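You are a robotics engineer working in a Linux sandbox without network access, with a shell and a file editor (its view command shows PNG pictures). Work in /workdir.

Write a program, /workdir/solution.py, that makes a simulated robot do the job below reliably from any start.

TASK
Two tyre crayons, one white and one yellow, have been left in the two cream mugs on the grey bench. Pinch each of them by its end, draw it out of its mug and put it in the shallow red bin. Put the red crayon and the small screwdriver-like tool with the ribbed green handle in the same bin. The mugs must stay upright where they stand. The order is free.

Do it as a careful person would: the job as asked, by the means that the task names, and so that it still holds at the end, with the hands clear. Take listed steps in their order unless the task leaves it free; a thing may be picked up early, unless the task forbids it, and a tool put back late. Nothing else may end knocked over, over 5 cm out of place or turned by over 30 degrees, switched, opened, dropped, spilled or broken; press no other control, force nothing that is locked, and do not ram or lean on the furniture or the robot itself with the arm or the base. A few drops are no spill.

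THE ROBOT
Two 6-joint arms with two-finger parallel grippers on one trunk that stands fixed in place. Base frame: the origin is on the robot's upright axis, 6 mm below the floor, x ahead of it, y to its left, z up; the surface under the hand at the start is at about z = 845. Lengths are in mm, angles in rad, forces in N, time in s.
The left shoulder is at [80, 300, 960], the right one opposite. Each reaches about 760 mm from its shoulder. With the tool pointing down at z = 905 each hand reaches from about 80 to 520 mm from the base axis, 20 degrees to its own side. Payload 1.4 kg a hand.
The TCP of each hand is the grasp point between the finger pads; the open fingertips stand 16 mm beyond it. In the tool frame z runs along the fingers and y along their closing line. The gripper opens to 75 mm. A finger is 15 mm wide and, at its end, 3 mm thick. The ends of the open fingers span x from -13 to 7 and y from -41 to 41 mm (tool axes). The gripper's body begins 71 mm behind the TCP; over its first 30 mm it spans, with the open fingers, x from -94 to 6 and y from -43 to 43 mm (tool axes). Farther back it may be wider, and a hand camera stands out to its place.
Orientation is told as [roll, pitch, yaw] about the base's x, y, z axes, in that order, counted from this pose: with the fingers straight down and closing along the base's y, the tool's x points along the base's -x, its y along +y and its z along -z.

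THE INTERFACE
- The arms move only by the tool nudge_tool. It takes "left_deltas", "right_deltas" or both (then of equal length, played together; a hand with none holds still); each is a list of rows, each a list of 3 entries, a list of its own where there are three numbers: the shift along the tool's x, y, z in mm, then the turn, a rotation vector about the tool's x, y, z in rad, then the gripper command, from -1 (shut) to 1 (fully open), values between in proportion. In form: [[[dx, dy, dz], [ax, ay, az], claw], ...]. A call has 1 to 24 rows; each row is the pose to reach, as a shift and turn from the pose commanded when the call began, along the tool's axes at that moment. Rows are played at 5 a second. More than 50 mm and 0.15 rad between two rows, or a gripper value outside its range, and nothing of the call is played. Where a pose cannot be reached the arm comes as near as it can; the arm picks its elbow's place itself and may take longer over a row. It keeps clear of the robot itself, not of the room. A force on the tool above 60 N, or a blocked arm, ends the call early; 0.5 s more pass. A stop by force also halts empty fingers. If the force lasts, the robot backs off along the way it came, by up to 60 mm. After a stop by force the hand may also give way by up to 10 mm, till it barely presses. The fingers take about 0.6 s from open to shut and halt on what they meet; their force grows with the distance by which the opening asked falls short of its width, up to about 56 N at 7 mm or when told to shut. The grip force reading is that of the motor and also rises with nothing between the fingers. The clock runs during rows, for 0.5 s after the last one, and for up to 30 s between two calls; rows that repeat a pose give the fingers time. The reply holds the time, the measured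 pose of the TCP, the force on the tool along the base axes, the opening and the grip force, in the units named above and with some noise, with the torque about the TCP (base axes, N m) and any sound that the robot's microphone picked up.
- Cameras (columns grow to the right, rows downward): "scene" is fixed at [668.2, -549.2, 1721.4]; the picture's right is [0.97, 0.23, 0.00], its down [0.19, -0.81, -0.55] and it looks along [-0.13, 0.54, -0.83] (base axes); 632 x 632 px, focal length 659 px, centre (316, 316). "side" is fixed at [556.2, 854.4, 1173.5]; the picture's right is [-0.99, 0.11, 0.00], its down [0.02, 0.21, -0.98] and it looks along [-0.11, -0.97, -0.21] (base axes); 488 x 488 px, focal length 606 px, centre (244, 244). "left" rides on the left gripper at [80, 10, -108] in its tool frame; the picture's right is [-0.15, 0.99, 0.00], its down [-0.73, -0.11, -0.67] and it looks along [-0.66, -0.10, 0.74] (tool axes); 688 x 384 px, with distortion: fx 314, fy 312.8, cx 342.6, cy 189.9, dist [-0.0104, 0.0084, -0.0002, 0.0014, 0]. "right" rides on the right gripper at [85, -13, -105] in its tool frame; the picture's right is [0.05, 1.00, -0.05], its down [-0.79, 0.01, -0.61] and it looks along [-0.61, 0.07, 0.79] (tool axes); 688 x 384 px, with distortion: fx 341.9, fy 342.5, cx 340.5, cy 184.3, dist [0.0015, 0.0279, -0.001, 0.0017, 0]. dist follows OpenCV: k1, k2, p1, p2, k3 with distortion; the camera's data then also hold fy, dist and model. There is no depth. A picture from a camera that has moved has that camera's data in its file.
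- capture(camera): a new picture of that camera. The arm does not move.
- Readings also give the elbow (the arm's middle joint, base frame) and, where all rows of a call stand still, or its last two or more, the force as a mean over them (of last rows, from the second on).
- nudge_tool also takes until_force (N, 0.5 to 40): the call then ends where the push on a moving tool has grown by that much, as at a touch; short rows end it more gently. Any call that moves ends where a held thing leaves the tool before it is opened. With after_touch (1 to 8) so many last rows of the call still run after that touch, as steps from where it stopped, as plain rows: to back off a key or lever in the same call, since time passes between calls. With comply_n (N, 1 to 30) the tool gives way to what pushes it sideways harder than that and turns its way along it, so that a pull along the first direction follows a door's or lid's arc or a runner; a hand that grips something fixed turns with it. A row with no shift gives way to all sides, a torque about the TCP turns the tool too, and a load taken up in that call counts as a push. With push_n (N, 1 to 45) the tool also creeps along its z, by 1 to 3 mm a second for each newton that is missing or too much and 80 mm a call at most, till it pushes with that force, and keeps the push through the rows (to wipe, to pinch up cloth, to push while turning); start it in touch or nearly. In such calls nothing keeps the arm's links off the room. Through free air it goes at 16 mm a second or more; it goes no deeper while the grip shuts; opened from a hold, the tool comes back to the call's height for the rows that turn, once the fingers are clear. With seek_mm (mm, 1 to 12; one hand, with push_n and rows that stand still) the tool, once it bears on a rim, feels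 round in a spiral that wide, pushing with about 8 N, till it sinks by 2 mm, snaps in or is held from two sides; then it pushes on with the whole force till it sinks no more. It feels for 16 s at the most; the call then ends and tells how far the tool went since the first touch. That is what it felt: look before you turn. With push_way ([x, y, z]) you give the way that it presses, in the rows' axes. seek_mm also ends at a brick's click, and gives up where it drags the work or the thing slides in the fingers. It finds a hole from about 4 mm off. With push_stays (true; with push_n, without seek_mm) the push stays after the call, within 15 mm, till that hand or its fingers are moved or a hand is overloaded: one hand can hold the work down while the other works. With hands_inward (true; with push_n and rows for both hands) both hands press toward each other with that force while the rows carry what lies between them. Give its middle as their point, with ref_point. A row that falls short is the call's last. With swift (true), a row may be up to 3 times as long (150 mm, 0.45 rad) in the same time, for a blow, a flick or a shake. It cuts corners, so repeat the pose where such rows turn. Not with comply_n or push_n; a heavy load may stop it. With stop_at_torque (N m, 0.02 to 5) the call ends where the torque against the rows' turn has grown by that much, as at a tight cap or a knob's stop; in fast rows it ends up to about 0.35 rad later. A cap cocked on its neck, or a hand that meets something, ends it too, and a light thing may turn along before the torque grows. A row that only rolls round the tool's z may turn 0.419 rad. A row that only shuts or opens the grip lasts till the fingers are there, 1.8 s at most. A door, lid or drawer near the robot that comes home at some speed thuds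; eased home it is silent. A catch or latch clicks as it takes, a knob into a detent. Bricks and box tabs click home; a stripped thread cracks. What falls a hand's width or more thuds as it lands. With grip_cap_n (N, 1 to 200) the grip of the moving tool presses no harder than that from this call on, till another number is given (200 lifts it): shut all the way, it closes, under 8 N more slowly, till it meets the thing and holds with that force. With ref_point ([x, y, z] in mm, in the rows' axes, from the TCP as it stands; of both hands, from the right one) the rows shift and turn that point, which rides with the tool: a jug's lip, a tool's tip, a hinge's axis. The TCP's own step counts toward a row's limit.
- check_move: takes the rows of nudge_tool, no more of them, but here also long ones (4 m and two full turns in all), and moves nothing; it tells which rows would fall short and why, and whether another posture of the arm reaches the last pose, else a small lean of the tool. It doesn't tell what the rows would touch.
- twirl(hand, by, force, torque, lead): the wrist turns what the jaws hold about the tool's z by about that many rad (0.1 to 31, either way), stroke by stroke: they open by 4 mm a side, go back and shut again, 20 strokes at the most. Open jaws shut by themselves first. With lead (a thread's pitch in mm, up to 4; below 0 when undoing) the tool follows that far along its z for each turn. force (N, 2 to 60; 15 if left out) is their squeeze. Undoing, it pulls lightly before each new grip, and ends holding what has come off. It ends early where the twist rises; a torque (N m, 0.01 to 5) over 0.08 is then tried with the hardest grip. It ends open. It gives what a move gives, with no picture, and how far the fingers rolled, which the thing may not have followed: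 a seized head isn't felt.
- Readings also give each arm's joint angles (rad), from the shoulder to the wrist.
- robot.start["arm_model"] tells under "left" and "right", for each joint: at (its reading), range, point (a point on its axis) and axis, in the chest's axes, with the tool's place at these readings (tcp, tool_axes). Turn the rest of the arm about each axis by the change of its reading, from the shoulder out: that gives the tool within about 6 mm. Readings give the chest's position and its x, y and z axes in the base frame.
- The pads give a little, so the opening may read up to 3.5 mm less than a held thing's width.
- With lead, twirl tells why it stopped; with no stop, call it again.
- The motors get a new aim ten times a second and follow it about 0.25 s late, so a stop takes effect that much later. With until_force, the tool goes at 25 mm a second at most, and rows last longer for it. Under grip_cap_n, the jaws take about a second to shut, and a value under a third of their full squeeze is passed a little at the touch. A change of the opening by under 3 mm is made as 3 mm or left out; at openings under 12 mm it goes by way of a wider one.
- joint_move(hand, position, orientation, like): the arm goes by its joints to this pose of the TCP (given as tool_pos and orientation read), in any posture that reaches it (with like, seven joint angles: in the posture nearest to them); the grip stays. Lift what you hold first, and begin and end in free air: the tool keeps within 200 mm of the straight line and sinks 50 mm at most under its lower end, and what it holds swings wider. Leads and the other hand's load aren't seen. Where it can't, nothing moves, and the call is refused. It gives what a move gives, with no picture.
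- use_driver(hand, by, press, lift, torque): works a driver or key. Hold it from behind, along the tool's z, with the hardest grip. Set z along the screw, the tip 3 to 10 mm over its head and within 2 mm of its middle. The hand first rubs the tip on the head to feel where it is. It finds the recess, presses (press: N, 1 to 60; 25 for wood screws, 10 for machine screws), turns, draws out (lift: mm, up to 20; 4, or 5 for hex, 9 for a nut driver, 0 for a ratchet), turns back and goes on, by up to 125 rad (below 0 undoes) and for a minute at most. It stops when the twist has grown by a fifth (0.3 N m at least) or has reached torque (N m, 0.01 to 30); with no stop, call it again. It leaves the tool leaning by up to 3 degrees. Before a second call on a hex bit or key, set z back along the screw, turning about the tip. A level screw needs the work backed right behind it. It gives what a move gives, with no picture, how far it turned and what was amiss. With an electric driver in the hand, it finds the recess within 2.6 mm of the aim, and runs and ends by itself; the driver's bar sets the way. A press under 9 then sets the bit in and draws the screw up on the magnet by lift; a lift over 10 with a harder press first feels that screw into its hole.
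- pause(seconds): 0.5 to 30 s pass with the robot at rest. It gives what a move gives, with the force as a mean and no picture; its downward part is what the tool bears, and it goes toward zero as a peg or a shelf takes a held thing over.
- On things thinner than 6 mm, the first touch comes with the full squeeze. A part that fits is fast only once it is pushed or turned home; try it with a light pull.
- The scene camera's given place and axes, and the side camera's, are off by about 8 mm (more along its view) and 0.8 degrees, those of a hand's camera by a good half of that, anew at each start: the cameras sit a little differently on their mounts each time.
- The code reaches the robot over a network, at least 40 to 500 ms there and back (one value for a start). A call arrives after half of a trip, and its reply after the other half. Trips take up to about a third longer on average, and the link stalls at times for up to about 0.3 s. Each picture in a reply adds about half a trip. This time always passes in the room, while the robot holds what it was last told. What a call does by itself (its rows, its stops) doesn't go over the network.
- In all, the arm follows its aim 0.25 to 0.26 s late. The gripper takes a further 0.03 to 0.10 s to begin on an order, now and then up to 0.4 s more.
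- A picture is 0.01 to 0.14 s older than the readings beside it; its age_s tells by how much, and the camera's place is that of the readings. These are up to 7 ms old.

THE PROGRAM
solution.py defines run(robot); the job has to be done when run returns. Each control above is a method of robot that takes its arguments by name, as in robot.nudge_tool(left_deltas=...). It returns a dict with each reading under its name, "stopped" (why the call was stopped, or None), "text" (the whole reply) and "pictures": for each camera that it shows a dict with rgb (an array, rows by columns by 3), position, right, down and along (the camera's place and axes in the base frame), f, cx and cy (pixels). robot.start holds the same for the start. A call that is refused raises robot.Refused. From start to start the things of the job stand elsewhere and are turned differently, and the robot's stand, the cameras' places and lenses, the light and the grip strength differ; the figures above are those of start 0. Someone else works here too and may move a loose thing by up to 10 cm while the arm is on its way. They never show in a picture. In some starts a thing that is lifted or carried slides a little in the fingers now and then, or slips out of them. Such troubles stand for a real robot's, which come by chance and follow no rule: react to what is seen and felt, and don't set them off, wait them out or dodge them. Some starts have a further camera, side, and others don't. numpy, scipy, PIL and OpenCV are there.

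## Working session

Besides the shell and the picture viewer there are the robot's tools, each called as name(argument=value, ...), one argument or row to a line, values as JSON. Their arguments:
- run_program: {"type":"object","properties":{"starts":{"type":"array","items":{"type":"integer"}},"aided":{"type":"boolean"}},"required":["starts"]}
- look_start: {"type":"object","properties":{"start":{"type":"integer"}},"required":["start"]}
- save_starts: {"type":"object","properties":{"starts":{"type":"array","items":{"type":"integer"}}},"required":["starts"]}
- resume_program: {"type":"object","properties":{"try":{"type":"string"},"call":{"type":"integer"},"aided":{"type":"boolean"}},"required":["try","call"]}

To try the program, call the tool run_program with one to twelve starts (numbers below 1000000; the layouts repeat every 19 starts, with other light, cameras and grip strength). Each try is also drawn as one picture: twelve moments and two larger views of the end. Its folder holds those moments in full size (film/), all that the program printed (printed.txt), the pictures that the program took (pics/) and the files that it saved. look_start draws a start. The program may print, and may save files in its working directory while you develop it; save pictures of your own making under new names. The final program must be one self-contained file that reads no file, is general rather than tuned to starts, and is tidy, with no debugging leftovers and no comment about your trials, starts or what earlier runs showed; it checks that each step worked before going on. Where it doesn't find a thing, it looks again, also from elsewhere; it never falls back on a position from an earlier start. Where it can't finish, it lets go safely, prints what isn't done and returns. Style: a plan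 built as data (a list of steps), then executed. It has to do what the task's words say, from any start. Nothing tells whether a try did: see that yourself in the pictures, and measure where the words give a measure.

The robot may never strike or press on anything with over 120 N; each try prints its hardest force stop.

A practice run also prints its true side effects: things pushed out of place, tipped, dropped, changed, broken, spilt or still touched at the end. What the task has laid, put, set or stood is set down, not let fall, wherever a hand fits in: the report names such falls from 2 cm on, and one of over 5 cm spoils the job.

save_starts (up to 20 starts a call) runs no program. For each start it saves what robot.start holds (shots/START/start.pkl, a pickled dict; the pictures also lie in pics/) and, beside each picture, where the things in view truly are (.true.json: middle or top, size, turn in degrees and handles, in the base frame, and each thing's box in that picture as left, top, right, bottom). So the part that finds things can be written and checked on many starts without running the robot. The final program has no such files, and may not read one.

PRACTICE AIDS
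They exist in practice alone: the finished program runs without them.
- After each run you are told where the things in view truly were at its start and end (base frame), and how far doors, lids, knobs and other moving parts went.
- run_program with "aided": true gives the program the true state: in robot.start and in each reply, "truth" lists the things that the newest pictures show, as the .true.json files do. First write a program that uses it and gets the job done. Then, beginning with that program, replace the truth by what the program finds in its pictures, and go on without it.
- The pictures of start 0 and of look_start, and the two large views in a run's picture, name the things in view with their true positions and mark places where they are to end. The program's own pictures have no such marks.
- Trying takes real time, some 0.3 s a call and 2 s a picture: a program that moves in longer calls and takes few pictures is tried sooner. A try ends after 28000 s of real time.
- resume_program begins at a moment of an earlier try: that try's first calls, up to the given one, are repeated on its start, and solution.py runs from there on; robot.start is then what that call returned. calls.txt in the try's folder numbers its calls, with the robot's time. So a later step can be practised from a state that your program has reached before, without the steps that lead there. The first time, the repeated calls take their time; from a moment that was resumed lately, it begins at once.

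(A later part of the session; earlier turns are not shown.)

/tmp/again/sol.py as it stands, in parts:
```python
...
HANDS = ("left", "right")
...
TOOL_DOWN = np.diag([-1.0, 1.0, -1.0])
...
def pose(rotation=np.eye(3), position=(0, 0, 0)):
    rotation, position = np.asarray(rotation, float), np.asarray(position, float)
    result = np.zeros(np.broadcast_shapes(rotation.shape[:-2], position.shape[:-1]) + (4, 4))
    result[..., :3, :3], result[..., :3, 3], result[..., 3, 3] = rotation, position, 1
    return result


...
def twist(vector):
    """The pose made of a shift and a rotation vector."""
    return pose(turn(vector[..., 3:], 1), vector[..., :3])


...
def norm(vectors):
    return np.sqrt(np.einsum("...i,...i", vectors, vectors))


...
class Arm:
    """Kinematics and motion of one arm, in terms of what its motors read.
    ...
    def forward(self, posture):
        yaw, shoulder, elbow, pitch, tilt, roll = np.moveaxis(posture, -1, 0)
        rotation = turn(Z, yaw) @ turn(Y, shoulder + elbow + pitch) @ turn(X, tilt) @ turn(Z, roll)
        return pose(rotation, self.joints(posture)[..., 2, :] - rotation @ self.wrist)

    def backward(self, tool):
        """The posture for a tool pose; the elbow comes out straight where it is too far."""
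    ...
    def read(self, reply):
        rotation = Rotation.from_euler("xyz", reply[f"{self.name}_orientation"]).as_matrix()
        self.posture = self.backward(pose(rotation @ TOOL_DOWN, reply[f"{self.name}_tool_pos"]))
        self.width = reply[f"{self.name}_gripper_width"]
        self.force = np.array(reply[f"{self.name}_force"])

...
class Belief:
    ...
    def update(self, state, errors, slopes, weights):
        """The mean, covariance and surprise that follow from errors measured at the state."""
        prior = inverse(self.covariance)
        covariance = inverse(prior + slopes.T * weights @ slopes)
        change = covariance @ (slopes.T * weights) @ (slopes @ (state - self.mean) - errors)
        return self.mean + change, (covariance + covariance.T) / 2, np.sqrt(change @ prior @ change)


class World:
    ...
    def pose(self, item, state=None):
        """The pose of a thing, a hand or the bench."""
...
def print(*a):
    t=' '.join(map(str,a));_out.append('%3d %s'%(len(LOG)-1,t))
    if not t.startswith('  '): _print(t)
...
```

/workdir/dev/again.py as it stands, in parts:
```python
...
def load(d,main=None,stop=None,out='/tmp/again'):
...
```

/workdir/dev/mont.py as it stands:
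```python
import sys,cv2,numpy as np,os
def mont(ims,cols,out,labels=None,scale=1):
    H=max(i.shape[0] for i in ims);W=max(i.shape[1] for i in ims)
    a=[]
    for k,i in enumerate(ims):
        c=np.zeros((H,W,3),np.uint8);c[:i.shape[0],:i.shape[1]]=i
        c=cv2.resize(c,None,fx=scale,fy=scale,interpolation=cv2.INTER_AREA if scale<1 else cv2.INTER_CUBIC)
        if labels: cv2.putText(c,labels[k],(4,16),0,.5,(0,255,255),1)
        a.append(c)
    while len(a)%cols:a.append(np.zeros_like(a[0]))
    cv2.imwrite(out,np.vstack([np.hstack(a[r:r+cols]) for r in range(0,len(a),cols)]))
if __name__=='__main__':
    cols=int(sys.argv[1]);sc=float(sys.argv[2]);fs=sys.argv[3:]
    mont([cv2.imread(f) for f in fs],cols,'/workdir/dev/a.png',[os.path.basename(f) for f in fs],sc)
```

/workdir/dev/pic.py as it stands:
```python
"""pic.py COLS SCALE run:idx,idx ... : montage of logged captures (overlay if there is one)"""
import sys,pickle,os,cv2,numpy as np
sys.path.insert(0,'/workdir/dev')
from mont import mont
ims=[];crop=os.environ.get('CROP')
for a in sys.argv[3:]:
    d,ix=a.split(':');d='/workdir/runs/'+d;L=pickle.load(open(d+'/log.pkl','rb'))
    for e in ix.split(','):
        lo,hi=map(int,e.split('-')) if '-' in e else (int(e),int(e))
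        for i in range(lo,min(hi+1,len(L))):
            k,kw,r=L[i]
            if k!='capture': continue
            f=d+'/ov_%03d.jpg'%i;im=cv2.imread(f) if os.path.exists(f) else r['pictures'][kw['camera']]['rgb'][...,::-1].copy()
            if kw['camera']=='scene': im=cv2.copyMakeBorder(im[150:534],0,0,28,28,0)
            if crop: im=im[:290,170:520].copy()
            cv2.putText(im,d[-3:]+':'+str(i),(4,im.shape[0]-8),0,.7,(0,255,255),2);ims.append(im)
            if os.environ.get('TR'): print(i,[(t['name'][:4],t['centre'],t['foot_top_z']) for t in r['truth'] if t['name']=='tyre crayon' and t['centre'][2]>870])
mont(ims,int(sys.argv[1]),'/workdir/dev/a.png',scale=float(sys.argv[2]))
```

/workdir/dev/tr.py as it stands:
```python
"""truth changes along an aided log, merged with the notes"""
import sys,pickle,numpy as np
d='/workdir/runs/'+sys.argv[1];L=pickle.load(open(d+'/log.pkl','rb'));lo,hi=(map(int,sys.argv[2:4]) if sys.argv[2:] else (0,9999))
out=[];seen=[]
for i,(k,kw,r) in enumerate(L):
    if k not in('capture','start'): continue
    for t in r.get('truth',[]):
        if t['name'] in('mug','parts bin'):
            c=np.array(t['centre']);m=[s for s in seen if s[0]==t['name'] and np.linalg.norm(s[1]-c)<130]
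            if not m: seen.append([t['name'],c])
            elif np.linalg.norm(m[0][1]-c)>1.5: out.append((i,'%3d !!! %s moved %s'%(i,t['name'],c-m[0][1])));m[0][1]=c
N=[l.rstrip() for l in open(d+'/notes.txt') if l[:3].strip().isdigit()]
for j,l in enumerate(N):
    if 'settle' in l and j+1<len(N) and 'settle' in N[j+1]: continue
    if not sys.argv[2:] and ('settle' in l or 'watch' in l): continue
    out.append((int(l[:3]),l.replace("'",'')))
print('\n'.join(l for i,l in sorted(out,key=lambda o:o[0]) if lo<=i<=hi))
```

View /workdir/dev/a.png

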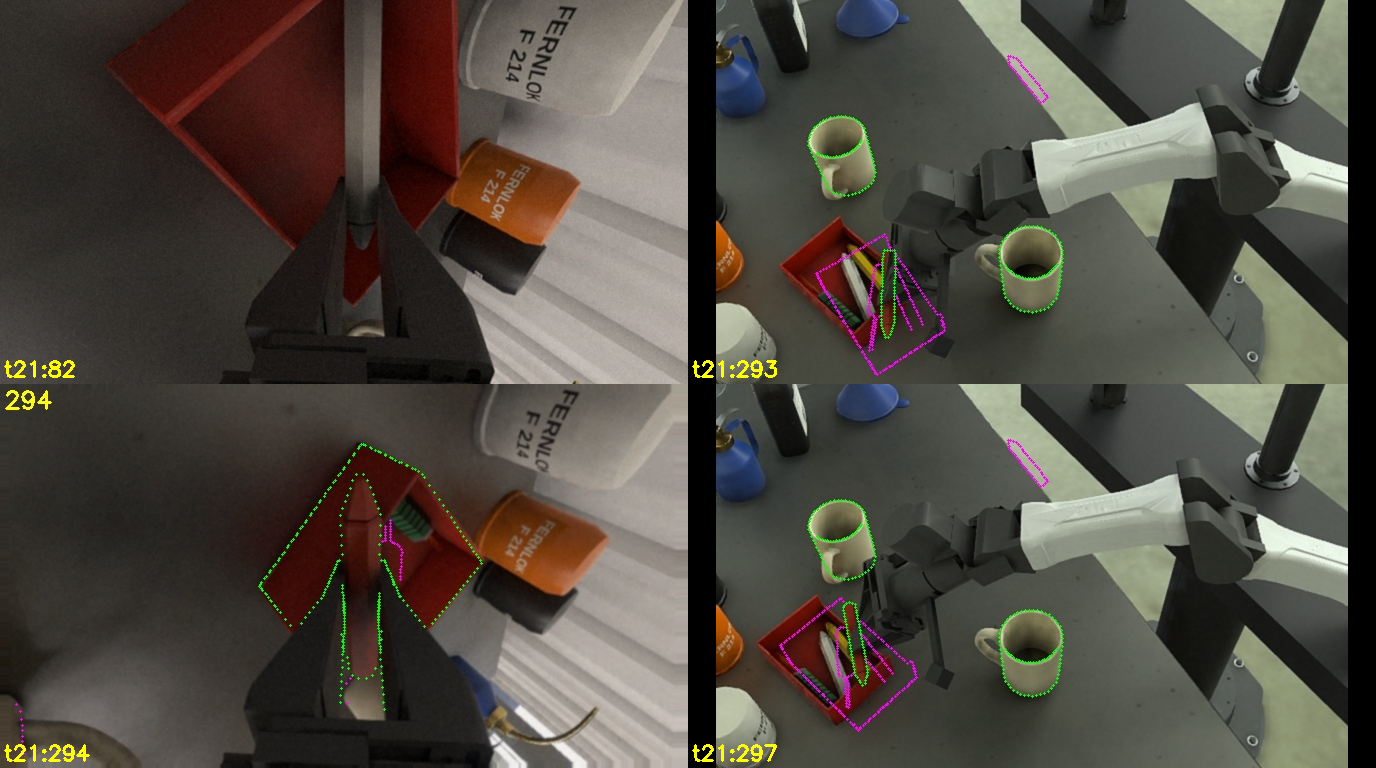

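```bash
cd /workdir && cat > dev/cmd.py <<'EOF'
"""commanded postures, composed from the rows, against the read ones"""
import sys;sys.path.insert(0,'/workdir/dev')
from again import *
import numpy as np
np.set_printoptions(precision=3,suppress=True,linewidth=170)
def cmds(d):
    g=load(d);globals().update({k:v for k,v in g.items() if not k.startswith('__') and k not in('print','run')})
    A={h:Arm(P,h) for h in HANDS};C={h:A[h].forward(A[h].posture) for h in HANDS};out=[]
    for i,(k,kw,r) in enumerate(P.L):
        if k=='joint_move':
            C[kw['hand']]=pose(Rotation.from_euler('xyz',kw['orientation']).as_matrix()@TOOL_DOWN,kw['position'])
        if k=='nudge_tool':
            h='left' if 'left_deltas' in kw else 'right';row=kw[h+'_deltas'][-1]
            C[h]=C[h]@twist(np.array(row[0]+row[1]));A[h].read(r);out.append((i,h,A[h].backward(C[h]),A[h].posture,r))
    return out
if __name__=='__main__':
    for i,h,c,p,r in cmds(sys.argv[1]):
        if int(sys.argv[2])<=i<=int(sys.argv[3]): print(i,h,c,((c-p)*1000).round())
EOF
mv dev/cmd.py dev/cmds.py; python3 dev/cmds.py 014_start21 70 91
cat > /tmp/v.py <<'EOF'
import sys;sys.path.insert(0,'/workdir/dev')
from cmds import *
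import glob
for f in sorted(glob.glob('/workdir/runs/01[0-4]*/log.pkl')):
    d=f.split('/')[-2]
    for i,h,c,p,r in cmds(d):
        if c[2]<0.72 and not (d=='014_start21' and h=='left' and i>83): print(d,i,h,c,((c-p)*1000).round())
EOF
python3 /tmp/v.py | awk 'NR%3==0' | tail -40
```

```text
70 left [-0.583  0.927  0.808  0.601 -0.089  1.375] [ -3.  17. -14.  -1. -11.   5.]
73 left [-0.582  0.935  0.997  0.414 -0.099  1.37 ] [ -3.   9.   9. -15. -12.   0.]
75 left [-0.58   0.934  0.995  0.413 -0.105  1.37 ] [ -1.   9.   6. -16.  -7.   1.]
76 left [-0.572  0.946  1.067  0.331 -0.082  1.371] [  3.  12.  12. -13.   4.   2.]
78 left [-0.571  0.947  1.068  0.329 -0.085  1.371] [  4.  12.  13. -14.   0.   1.]
79 left [-0.57   0.947  1.068  0.328 -0.087  1.371] [ 4. 13.  5.  3.  2.  0.]
80 left [-0.57   0.947  1.068  0.328 -0.087  1.371] [ 4. 13.  0. 11.  3. -1.]
81 left [-0.606  1.194  0.698  0.452 -0.11   1.342] [-2. 23.  2. 17.  9. -9.]
83 left [-0.606  1.194  0.698  0.452 -0.11   1.342] [-3. 26. -1. 25. 11. -9.]
84 left [-0.618  1.056  0.69   0.588 -0.119  1.331] [   3.   57. -195.  162.   11.  -10.]
85 left [-0.572  0.976  0.761  0.663 -0.086  1.367] [   9.   96. -198.  165.   21.   -1.]
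86 left [-0.591  0.877  0.768  0.752 -0.102  1.352] [   4.  107. -223.  175.   11.   -3.]
87 left [-0.017 -0.601  2.     0.994 -0.018 -0.006] [ -28.  112. -151.  100.  -28.  -14.]
89 left [-0.501  0.451  0.992  1.484  0.048  0.049] [   6.  134. -251.  173.   14.   12.]
91 left [-0.493  0.252  1.61   0.582  0.051  0.042] [  13.   42. -128.  118.   20.    7.]
014_start19 160 right [-0.029  1.158  0.652  0.526 -0.391 -0.498] [  1.  23. -18.   8.   2.   2.]
014_start19 166 right [-0.041  1.077  0.627  0.594 -0.414 -0.521] [ -3.  -2.  24. -15.  -5.  -2.]
014_start19 171 right [-0.017  1.18   0.61   0.532 -0.389 -0.488] [ 5.  5. -0. -5. -2.  4.]
014_start19 175 right [-0.038  1.076  0.587  0.598 -0.423 -0.497] [ -6. -17.   5.   4.  -9.  -6.]
014_start19 182 right [-0.024  1.17   0.638  0.511 -0.408 -0.486] [  5.  17. -13.  -2.  -2.   1.]
014_start19 186 right [-0.038  1.045  0.652  0.559 -0.415 -0.499] [ -6. -19.   5.  -7.  -8.  -5.]
014_start19 203 left [-0.378  0.988  0.634  0.872  0.189  1.881] [-5.  9. -1. -9. -8.  4.]
014_start19 208 left [-0.364  0.862  0.606  0.949  0.158  1.9  ] [  3.  -9. -24.   8.   2.   4.]
014_start21 81 left [-0.606  1.194  0.698  0.452 -0.11   1.342] [-2. 23.  2. 17.  9. -9.]
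014_start21 140 right [0.101 0.626 0.7   1.462 0.007 0.037] [  2.  14. -13.   8.  -3.   4.]
014_start21 173 right [0.262 0.961 0.592 1.016 0.482 0.312] [-3. 14. -4.  2. -0. -2.]
014_start21 177 right [0.262 0.948 0.581 1.031 0.496 0.312] [-4.  3.  6. -4.  5. -1.]
014_start21 197 right [0.094 0.625 0.688 1.474 0.012 0.031] [ -7.  12. -12.   9.  -9. -16.]
014_start21 222 right [0.491 1.069 0.601 1.006 0.382 1.906] [  2.  -3.  17. -17.   5.   5.]
014_start21 226 right [0.49  1.055 0.589 1.014 0.389 1.906] [  1. -16.   9.  -8.   6.  -2.]
014_start21 230 right [0.492 1.031 0.713 0.922 0.386 1.92 ] [ 3. -9. -3. 20.  3.  7.]
014_start21 233 right [0.493 1.033 0.716 0.925 0.383 1.92 ] [ 3. -1. -5. 16.  1.  3.]
014_start21 237 right [0.443 1.135 0.671 0.853 0.363 1.871] [ -3.  14.  -4.   5.  -6. -11.]
014_start21 241 right [0.439 0.929 0.718 0.609 0.021 0.031] [ -2. -13.  -5.   0.  -4.  -7.]
014_start21 265 right [ 0.496  1.179  0.634  0.521 -0.041 -1.259] [ 2.  9.  7. -9.  0. -7.]
014_start21 270 right [ 0.498  1.199  0.704  0.459 -0.04  -1.252] [  2.  15.  21.  39. -11.   3.]
014_start27 51 left [-0.055  0.899  0.62   0.974  0.573  0.591] [ 3.  3. 15. -7.  9.  6.]
014_start27 70 left [-0.54   0.99   0.64   1.09  -0.184 -1.997] [ -3.  25. -23.  13.  -4.  -8.]
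014_start27 96 right [ 0.155  0.692  0.645  1.194 -0.018  0.066] [ 4.  8. -2. -1. -2.  1.]
014_start27 120 right [ 0.154  0.91   0.632  0.851 -0.025  0.048] [  4.  23. -38.  18.   3.  -0.]
014_start27 154 right [ 0.135  0.898  0.659  0.776 -0.029  0.05 ] [  2.  15.  -9. -11.   1.  -5.]
014_start27 190 right [ 0.303  0.93   0.653  1.188 -0.235  1.558] [  5.  34. -51.  33.  -2.   8.]
014_start27 196 right [ 0.32   1.061  0.641  1.182 -0.233  1.682] [  3.   8. -24.   6.  -4.  -0.]
014_start27 200 right [ 0.316  1.155  0.555  1.248 -0.211  1.695] [-1. 20.  3. 15. 20. -1.]
014_start27 203 right [ 0.306  1.174  0.578  1.209 -0.219  1.678] [ -3.  41. -40.  30.  13.  -8.]
014_start27 207 right [ 0.486  0.899  0.6    1.109 -0.023  0.074] [  4.  -5. -16.   8.   1.  -7.]
014_start27 240 right [ 0.409  1.011  0.628  1.037 -0.432 -1.668] [  3.  21. -24.   4.  -8.  -8.]
014_start27 246 right [ 0.393  1.086  0.639  0.986 -0.435 -1.679] [ -5.   7. -20.   4.  -4.  -6.]
014_start27 250 right [ 0.392  1.141  0.616  1.011 -0.444 -1.691] [ -2.  13. -30.  17. -10.  -0.]
014_start27 253 right [ 0.393  1.142  0.614  0.995 -0.446 -1.691] [  1.  12. -14.   6.  -5.   0.]
014_start27 256 right [ 0.485  0.88   0.635  1.094 -0.015  0.072] [  5.  -2. -31.  17.   6.   5.]
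014_start27 280 left [-0.728  1.036  0.689  0.889 -0.247  0.38 ] [-4. 17. -8.  5.  4.  8.]
014_start27 298 left [-0.584  0.917  0.647  0.946 -0.022  0.016] [ -5.  27. -19.  12.  -2.   1.]
014_start30 141 right [ 0.631  0.924  0.717  1.389 -0.154  0.555] [-0.  4.  6. -4. -6.  2.]
014_start30 163 left [ 0.099  0.975  0.635  1.411  0.001 -0.187] [  2.  25. -36.  20.   2.  -7.]
```

```bash
cd /workdir && cat > /tmp/v.py <<'EOF'
import sys;sys.path.insert(0,'/workdir/dev')
import cmds as M
O=M.cmds('014_start21');globals().update(vars(M))
A=Arm(P,'left')
def vec(T): return np.r_[T[:3,3].round(1),(1000*Rotation.from_matrix(T[:3,:3]).as_rotvec()).round()]
for i,h,c,p,r in O:
    if h=='left' and (79<=i<=92 or i>280):
        C,Mm=A.forward(c),A.forward(p)
        print(i,'tool-frame',vec(inverse(C)@Mm),'base',vec(Mm@inverse(C)),(Mm-C)[:3,3].round(1))
for i in (83,84,85): print(np.array([r[0]+r[1] for r in P.L[i][1]['left_deltas']]))
print(P.L[83][2]['text'])
EOF
python3 /tmp/v.py
```

```text
79 tool-frame [ -3.5   8.6  -5.7 -20.   -5.    1. ] base [ 16.7 -10.5  -0.5 -10.  -18.   -2. ] [ 0.9 -3.1 10.4]
80 tool-frame [ -3.6   8.6  -5.1 -24.   -5.    2. ] base [ 20.6 -10.9  -3.5 -10.  -22.   -3. ] [ 1.2 -3.4 10. ]
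81 tool-frame [ -0.4  17.8  -9.7 -43.    1.    3. ] base [ 41.7 -13.2  -7.  -13.  -41.    2. ] [ 5.6 -0.7 19.5]
83 tool-frame [  0.5  19.8 -10.3 -50.    2.    2. ] base [ 48.7 -16.5  -9.3 -15.  -48.    5. ] [ 6.8 -0.1 21.3]
84 tool-frame [  2.3 -14.7   8.8 -26.    3.    9. ] base [ 23.1   1.6 -34.2  -2.  -28.   -2. ] [ -3.2   2.  -16.9]
85 tool-frame [ -1.6   0.5  -6.9 -65.    2.    1. ] base [ 54.9 -23.7 -31.2 -22.  -61.    5. ] [-4.4  0.4  5.5]
86 tool-frame [  0.6  -3.3  -5.  -59.   -4.    0. ] base [ 49.7 -22.3 -30.1 -24.  -54.    1. ] [-5.2  2.7  1.4]
87 tool-frame [ 18.2   2.2   8.7   8.  -61.   -6. ] base [ 58.   -8.5 -31.5 -10.  -61.   -2. ] [ -7.4   2.4 -18.8]
89 tool-frame [ 12.9  -0.5  11.4 -15.  -56.   -3. ] base [ 49.3 -16.6 -31.4 -17.  -54.    8. ] [ -9.2   4.5 -13.8]
91 tool-frame [ 14.1  -3.3   7.7 -12.  -32.    4. ] base [ 26.5  -8.7 -29.   -7.  -33.    5. ] [ -6.8   0.1 -14.9]
281 tool-frame [ 23.5  -0.1  10.6   5.  -46.  -12. ] base [ 40.3 -13.8 -32.4 -12.  -46.    5. ] [-10.7   0.3 -23.5]
283 tool-frame [  2.3   2.4   7.4  18.  -56.    0. ] base [ 50.2 -11.4 -32.6 -14.  -57.    1. ] [-2.   2.1 -7.6]
285 tool-frame [  0.3   0.5   2.6  25.  -57.   -2. ] base [ 50.7 -19.2 -26.4 -21.  -58.    3. ] [-0.3  0.5 -2.6]
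287 tool-frame [ -1.1  -1.2 -17.9  25.  -67.   -6. ] base [ 60.4 -21.6 -10.4 -21.  -68.    6. ] [ 1.3 -1.  17.9]
289 tool-frame [ -1.6  -0.8 -17.8  22.  -67.   -7. ] base [ 60.9 -19.1 -11.1 -18.  -68.    7. ] [ 1.7 -0.6 17.8]
290 tool-frame [  4.4   1.6  16.5  14.  -33.   -7. ] base [ 29.4 -14.1 -30.8 -13.  -34.    7. ] [ -3.4   1.  -16.8]
291 tool-frame [  4.   -3.4  -4.  -45.    3.   -4. ] base [ 33.6 -13.1 -23.8  -8.  -40.   18. ] [-3.8  5.3  0.5]
292 tool-frame [  3.1   0.1  -3.4 -56.   22.    2. ] base [ 50.4 -23.2 -31.7 -16.  -54.   21. ] [0.3 4.1 2.1]
295 tool-frame [  0.7  -9.6   3.6 -36.   12.   10. ] base [ 31.6  -7.8 -32.2  -7.  -38.    6. ] [-4.7  2.3 -8.8]
296 tool-frame [  1.5  -0.4  -5.9 -38.   -3.   10. ] base [ 31.2  -3.7 -22.3  -9.  -38.   -2. ] [-3.8  3.8  2.9]
299 tool-frame [  5.7 -19.4   7.4 -19.   11.   16. ] base [ 18.9  12.1 -35.3  11.  -24.    3. ] [ -4.5   3.9 -20.8]
300 tool-frame [  4.6 -19.1   7.2 -22.    3.   11. ] base [ 19.2   4.6 -34.5   1.  -25.   -1. ] [ -5.2   3.3 -20. ]
301 tool-frame [  3.9 -18.6   6.8 -23.    5.   15. ] base [ 22.3   8.5 -34.1   5.  -27.   -1. ] [ -5.7   2.9 -19.1]
302 tool-frame [ 21.    0.    8.9  10.  -56.   -5. ] base [ 50.  -10.1 -32.4 -11.  -56.   -4. ] [ -9.3   0.2 -20.8]
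[[ 0.  0.  0.  0.  0. -0.]
 [ 0.  0.  0.  0.  0. -0.]]
[[ -0.      0.      0.      0.     -0.     -0.   ]
 [ -2.482   5.407  -8.049  -0.01   -0.002  -0.002]
 [ -4.423   5.321 -15.91   -0.011  -0.002  -0.003]
 [ -5.833   6.503 -27.072  -0.01   -0.002  -0.004]
 [ -6.958  16.439 -36.121  -0.012  -0.002  -0.004]
 [ -7.811  24.701 -44.302  -0.012  -0.002  -0.004]
 [ -8.662  32.955 -52.489  -0.012  -0.002  -0.004]
 [ -9.231  38.462 -57.942  -0.012  -0.002  -0.004]
 [ -9.476  40.912 -60.433  -0.012  -0.002  -0.004]]
[[  5.87  -39.667  25.431   0.039   0.009   0.005]
 [  2.897 -16.57    7.609  -0.005  -0.001  -0.001]
 [  1.132  -1.299  -5.153  -0.035  -0.008  -0.004]
 [ -0.362  20.671 -25.432  -0.074  -0.02   -0.007]
 [  0.686  41.079 -47.239  -0.105  -0.029  -0.008]
 [  6.775  58.604 -70.68   -0.119  -0.029  -0.009]
 [ 21.855  40.789 -60.757  -0.035  -0.007   0.   ]
 [ 26.292  19.103 -40.561   0.021   0.005   0.006]
 [ 28.087   4.477 -27.05    0.053   0.012   0.009]
 [ 28.999  -2.981 -20.456   0.068   0.015   0.01 ]]
time_s: 124.7
left_tool_pos: [658.5, -36.4, 886.6]
left_orientation: [0.85, -0.085, -1.939]
left_force: [0.5, 0.3, 0.0]
left_mean force: [-0.12, 0.11, -0.09]
left_wrist_torque: [-0.01, -0.01, 0.01]
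left_gripper_width: 24.8
left_finger_force: 0.0
left_joint angles: [0.604, 1.169, 0.0, 0.698, 0.428, 1.691, -1.351]
left_elbow: [277.0, 151.1, 1063.0]
left hand out of reach, approached as far as the arm can: row 1 (row 1: the arm is stretched; short by 0.0 mm and 0.052 rad)
right_tool_pos: [290.2, -300.0, 1072.4]
right_orientation: [0.003, -0.799, -0.003]
right_force: [1.7, 0.7, 2.0]
right_mean force: [0.81, 0.76, 2.57]
right_wrist_torque: [0.07, 0.06, -0.04]
right_gripper_width: 2.2
right_finger_force: 0.0
right_joint angles: [-0.003, -0.66, 0.0, 2.049, 0.951, 1.567, 0.0]
right_elbow: [-82.1, -300.0, 1169.0]
left joints allow a turn about the tool's z of: [0.698, -0.349]
chest position: [0.1, -0.0, 959.9]
chest axes: [[1.0, 0.0, 0.0], [0.0, 1.0, 0.0], [0.0, 0.0, 1.0]]
```

```bash
cd /workdir && python3 dev/tr.py 014_start19 67 138 | grep -v "in mug\|pinch" | cut -c1-150; TR=1 CROP=1 python3 dev/pic.py 4 1.1 014_start19:73-79,94-99,113-119,132-138
```

```text
 69    watch yellow crayon {right m: 0.97, green t: 0.88, yellow : 0.86} [ 1.5 -1.4 -0.1]
 71    watch yellow crayon {right m: 0.64, green t: 1.0} [ 1.8 -1.2 -0.2]
 71    settle 0 [ 0.5  0.7 -0.5] [-3. 13.  5. -7.  1. -2.]
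 73    watch yellow crayon {right m: 0.68, green t: 0.89} [ 1.3 -0.5 -0.2]
 75    settle 2 [-0.3 -0.   0.3] [  4.  12.  -5. -16.  -2.   3.]
 76    width 9.4
 77 !!! mug moved [1. 2. 0.]
 79    watch right mug {right m: 0.62, green t: 1.0} [-0.6  2.  -0.1]
 79 stand_up: the right arm cannot reach that far
 89    watch yellow crayon {red bin: 0.77, right m: 0.97, green t: 0.79, yellow : 0.93} [ 0.  -1.1  0. ]
 91    watch yellow crayon {right m: 0.62, green t: 1.0} [ 0.1 -0.9 -0. ]
 91    settle 0 [ 1.  -0.4 -2.1] [-5. 16.  5. -8. -4.  2.]
 93    watch yellow crayon {right m: 0.64, green t: 0.93} [-0.  -0.1  0. ]
 98    settle 4 [-0.3 -0.   1.8] [ 5. -1. -1.  3. -3. -1.]
 99    width 3.8
 99 stand_up: the end of the yellow crayon is not in the fingers
103 !!! mug moved [-6.  6.  0.]
103    rediscovered right mug in scene [683. -99. 895.]
109    watch yellow crayon {red bin: 0.91, right m: 0.96, yellow : 0.93} [-0.3 -0.8  0.1]
111    watch yellow crayon {right m: 0.63} [-1.2  0.9  0.1]
112    settle 1 [-0.1  0.5  2. ] [ 5.  3.  1.  2. -5.  1.]
114    watch yellow crayon {right m: 0.73} [-1.   1.4  0.1]
115    settle 1 [-0.4  0.3 -0.5] [  6.  16.  -2. -13.   6.   6.]
116    width 15.4
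119 !!! mug moved [-5.  3.  1.]
119    watch right mug {red bin: 0.8, right m: 0.0} [ 0.  -0.1 -0. ]
119 stand_up: the right mug is not to be seen where it was
129    watch yellow crayon {right m: 0.96, yellow : 1.0} [-0.8  0.1 -0. ]
131    watch yellow crayon {right m: 0.61} [-2.1  2.4 -0. ]
132    settle 1 [-0.8 -0.3  1.9] [  1. -10.  12.  -5. -10.   1.]
134    watch yellow crayon {right m: 0.76} [-1.9  2.9 -0. ]
134    settle 0 [0.2 0.2 0.5] [  5.   7.   6. -15.   6.   5.]
135    width 15.4
136 !!! mug moved [-1. -3. -1.]
138 !!! mug moved [-3.  4.  2.]
138    watch right mug {red bin: 0.62, right m: 0.0} [ 0. -0.  0.]
138 stand_up: the right mug is not to be seen where it was
73 [('tyre', [693.0, -108.0, 904.0], [851.0, 958.0])]
77 [('tyre', [693.0, -106.0, 904.0], [851.0, 958.0])]
79 [('tyre', [690.0, -106.0, 908.0], [851.0, 964.0])]
114 [('tyre', [691.0, -96.0, 905.0], [851.0, 958.0])]
117 [('tyre', [690.0, -96.0, 905.0], [851.0, 958.0])]
119 [('tyre', [685.0, -92.0, 906.0], [852.0, 961.0])]
134 [('tyre', [686.0, -93.0, 904.0], [851.0, 958.0])]
136 [('tyre', [685.0, -95.0, 905.0], [852.0, 958.0])]
138 [('tyre', [681.0, -90.0, 907.0], [852.0, 962.0])]
```

View /workdir/dev/a.png

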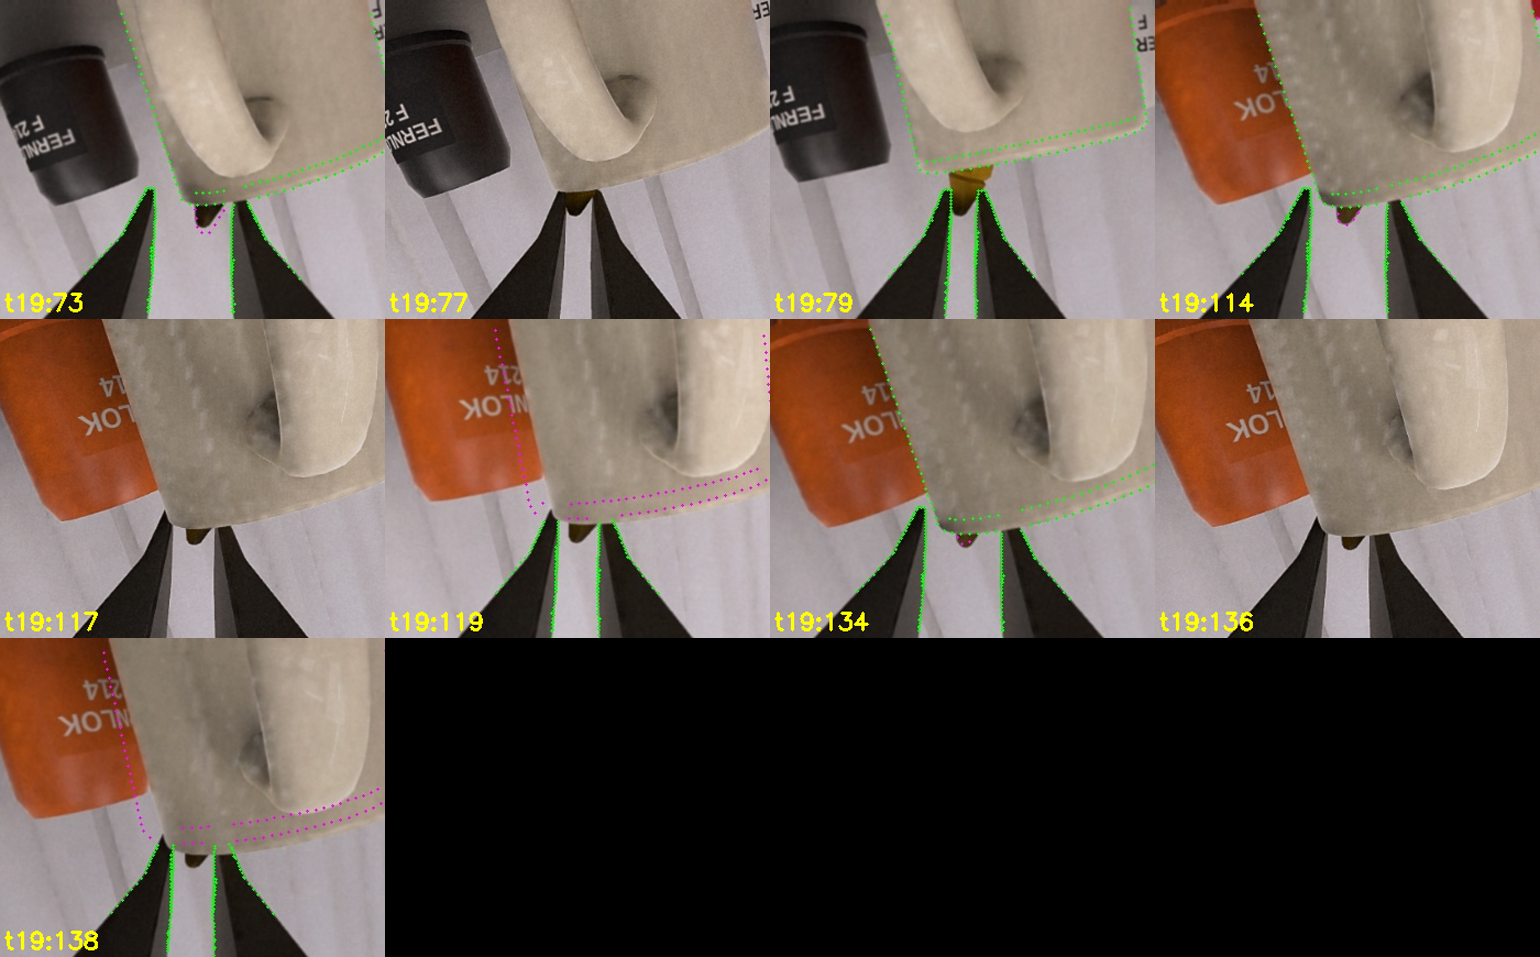

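```bash
cd /workdir && cat > dev/su.py <<'EOF'
"""true crayon pose relative to its mug at each capture: su.py RUN lo hi"""
import sys,pickle,numpy as np
def rel(r):
    o=[]
    for m in r['truth']:
        if m['name']!='mug': continue
        a=np.radians(m['yaw']);ax=np.array(m['centre'][:2])-19*np.array([np.cos(a),np.sin(a)])
        for t in r['truth']:
            if t['name']=='tyre crayon' and np.linalg.norm(t['centre'][:2]-ax)<40:
                o.append('y%4.0f: mid %s foot %d top %d tilt %d yaw %d'%(ax[1],(t['centre'][:2]-ax).round(),t['foot_top_z'][0]-m['foot_top_z'][0],t['foot_top_z'][1]-m['foot_top_z'][0],t['tilt'],t['yaw']))
    return o
if __name__=='__main__':
  for a in sys.argv[1:]:
    d,lo,hi=a.split(':');L=pickle.load(open('/workdir/runs/'+d+'/log.pkl','rb'))
    for i in range(int(lo),int(hi)+1):
        if L[i][0]=='capture': print(d,i,L[i][1]['camera'],rel(L[i][2]))
EOF
python3 dev/su.py 014_start27:34:48 014_start21:40:55 014_start21:152:167 014_start21:183:199; python3 dev/tr.py 014_start27 36 46;python3 dev/tr.py 014_start21 43 52; python3 dev/tr.py 014_start21 154 162
python3 - <<'EOF'
import json,glob,numpy as np,sys
sys.path.insert(0,'/workdir/dev')
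from su import rel
tops=[]
for s in range(60):
    T=json.load(open(glob.glob('/workdir/shots/%d/pics/*scene.true.json'%s)[0]))
    T=T if isinstance(T,list) else T.get('things',T)
    tops.append([int(x.split('top ')[1].split()[0]) for x in rel({'truth':T})])
for l in range(19): print(l,tops[l::19])
EOF
```

```text
014_start27 34 left ['y 208: mid [ -6. -14.] foot 5 top 121 tilt 72 yaw -96', 'y-203: mid [-15.   7.] foot 6 top 122 tilt 75 yaw 134']
014_start27 38 left ['y 208: mid [ -5. -12.] foot 7 top 121 tilt 68 yaw -100', 'y-203: mid [-15.   7.] foot 6 top 122 tilt 75 yaw 134']
014_start27 40 left ['y 208: mid [ -9. -10.] foot 7 top 122 tilt 71 yaw -93', 'y-203: mid [-15.   7.] foot 6 top 122 tilt 75 yaw 134']
014_start27 43 left ['y 208: mid [-8.  6.] foot 6 top 123 tilt 82 yaw -43', 'y-203: mid [-15.   7.] foot 6 top 122 tilt 75 yaw 134']
014_start27 45 left ['y 208: mid [-5.  1.] foot 6 top 122 tilt 77 yaw -48', 'y-203: mid [-15.   7.] foot 6 top 122 tilt 75 yaw 134']
014_start27 48 left ['y 208: mid [ 2. -5.] foot 5 top 113 tilt 61 yaw -41', 'y-203: mid [-15.   7.] foot 6 top 122 tilt 75 yaw 134']
014_start21 44 left ['y  68: mid [-12.  -9.] foot 8 top 122 tilt 70 yaw -145', 'y-248: mid [-3. 16.] foot 6 top 121 tilt 72 yaw 105']
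014_start21 46 left ['y  68: mid [-11.  -4.] foot 8 top 124 tilt 75 yaw -138', 'y-248: mid [-3. 16.] foot 6 top 121 tilt 72 yaw 105']
014_start21 50 left ['y  68: mid [-5.  6.] foot 8 top 125 tilt 92 yaw -40', 'y-248: mid [-3. 16.] foot 6 top 121 tilt 72 yaw 105']
014_start21 52 left ['y  68: mid [-8. 15.] foot 7 top 123 tilt 94 yaw 60', 'y-248: mid [-3. 16.] foot 6 top 121 tilt 72 yaw 105']
014_start21 55 left ['y  68: mid [-10.  12.] foot 7 top 122 tilt 91 yaw 71', 'y-248: mid [-3. 16.] foot 6 top 121 tilt 72 yaw 105']
014_start21 152 right ['y-248: mid [-3. 16.] foot 6 top 121 tilt 72 yaw 105']
014_start21 155 right ['y-248: mid [-3. 13.] foot 7 top 121 tilt 70 yaw 105']
014_start21 157 right ['y-248: mid [-5.  8.] foot 6 top 122 tilt 75 yaw 99']
014_start21 160 right ['y-248: mid [-7. -8.] foot 7 top 123 tilt 89 yaw 53']
014_start21 162 right ['y-248: mid [-1. -2.] foot 7 top 121 tilt 90 yaw 48']
014_start21 166 right ['y-248: mid [6. 6.] foot 7 top 115 tilt 89 yaw 49']
014_start21 186 right ['y-248: mid [5. 7.] foot 7 top 116 tilt 90 yaw 47']
014_start21 188 right ['y-248: mid [2. 9.] foot 8 top 122 tilt 92 yaw 36']
014_start21 192 right ['y-248: mid [0. 3.] foot 7 top 124 tilt 94 yaw -99']
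014_start21 194 right ['y-248: mid [0. 7.] foot 7 top 123 tilt 91 yaw -103']
014_start21 198 right ['y-248: mid [1. 9.] foot 7 top 122 tilt 90 yaw -4']
 36    settle 2 [-0.2 -0.4  1.1] [-2.  9. -3.  0. -7. -9.]
 37    width 14.8
 40    watch left mug {left mu: 0.91} [-0.5  0.5 -0. ]
 42    settle 0 [ 0.6 -0.6  0.8] [ 0. 12.  3. -6.  3.  1.]
 42    width 14.8
 43    width 16.4
 46    watch left mug {red bin: 0.9, left mu: 0.93, right m: 0.69, green t: 0.89} [-1.5 -0.1  0. ]
 49    settle 1 [-0.1 -0.5  1.8] [  4.   6.   7. -12.  11.  -1.]
 49    width 16.4
154    width 13.0
157    watch right mug {red bin: 0.85, right m: 0.85} [-0.7  0.  -0. ]
159    settle 0 [ 0.8  0.3 -0.4] [ -2.  14.   6. -15.  -8.   7.]
159    width 13.0
0 [[122, 113], [122, 113], [121, 119], [120, 122]]
1 [[113, 121], [122, 122], [122, 113], [122, 119]]
2 [[121, 122], [121, 121], [113, 122], [122, 122]]
3 [[113, 113], [113, 122], [113, 113]]
4 [[122, 122], [122, 122], [120, 122]]
5 [[118, 122], [122, 122], [122, 123]]
6 [[119, 122], [122, 122], [122, 122]]
7 [[121, 122], [122, 119], [120, 119]]
8 [[122, 112], [121, 122], [119, 122]]
9 [[122, 111], [113, 122], [121, 119]]
10 [[121, 122], [120, 122], [113, 122]]
11 [[121, 122], [113, 122], [120, 122]]
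12 [[113, 113], [122, 122], [121, 122]]
13 [[114, 121], [122, 122], [121, 123]]
14 [[121, 121], [120, 121], [120, 111]]
15 [[119, 121], [122, 121], [122, 121]]
16 [[122, 122], [113, 121], [122, 122]]
17 [[122, 113], [119, 119], [120, 122]]
18 [[122, 121], [122, 121], [113, 122]]
```

```bash
cd /workdir && python3 dev/tr.py 014_start19 205 214; python3 dev/pic.py 2 1 014_start19:210,211,152,62
```

```text
205    laying cost 31 swing 25 fall 11 [ 5.29 -2.06  3.93  0.59 -0.66  0.22  0.  ]
207    held 0.68 [ 6.93  0.07 -9.23  0.   -0.24 -0.01] 14.1
207 lay: the red crayon has shifted in the fingers
208    laying cost 32 swing 27 fall 11 [ 3.43 -2.12  3.93  0.57 -0.7   0.23  0.01]
210    held 0 [ 6.95  0.07 -9.23  0.   -0.24 -0.01] 14.1
211    watch red bin {red bin: 0.89, left mu: 0.82, right m: 0.87, green t: 0.92, red cra: 0.88, white c: 0.0} [0.5 1.2 0.1]
211 lay: the red bin has moved
214 Not done: the green tool is not in the bin.
214 Not done: the red crayon is not in the bin.
214 Not done: the yellow crayon is not in the bin.
```

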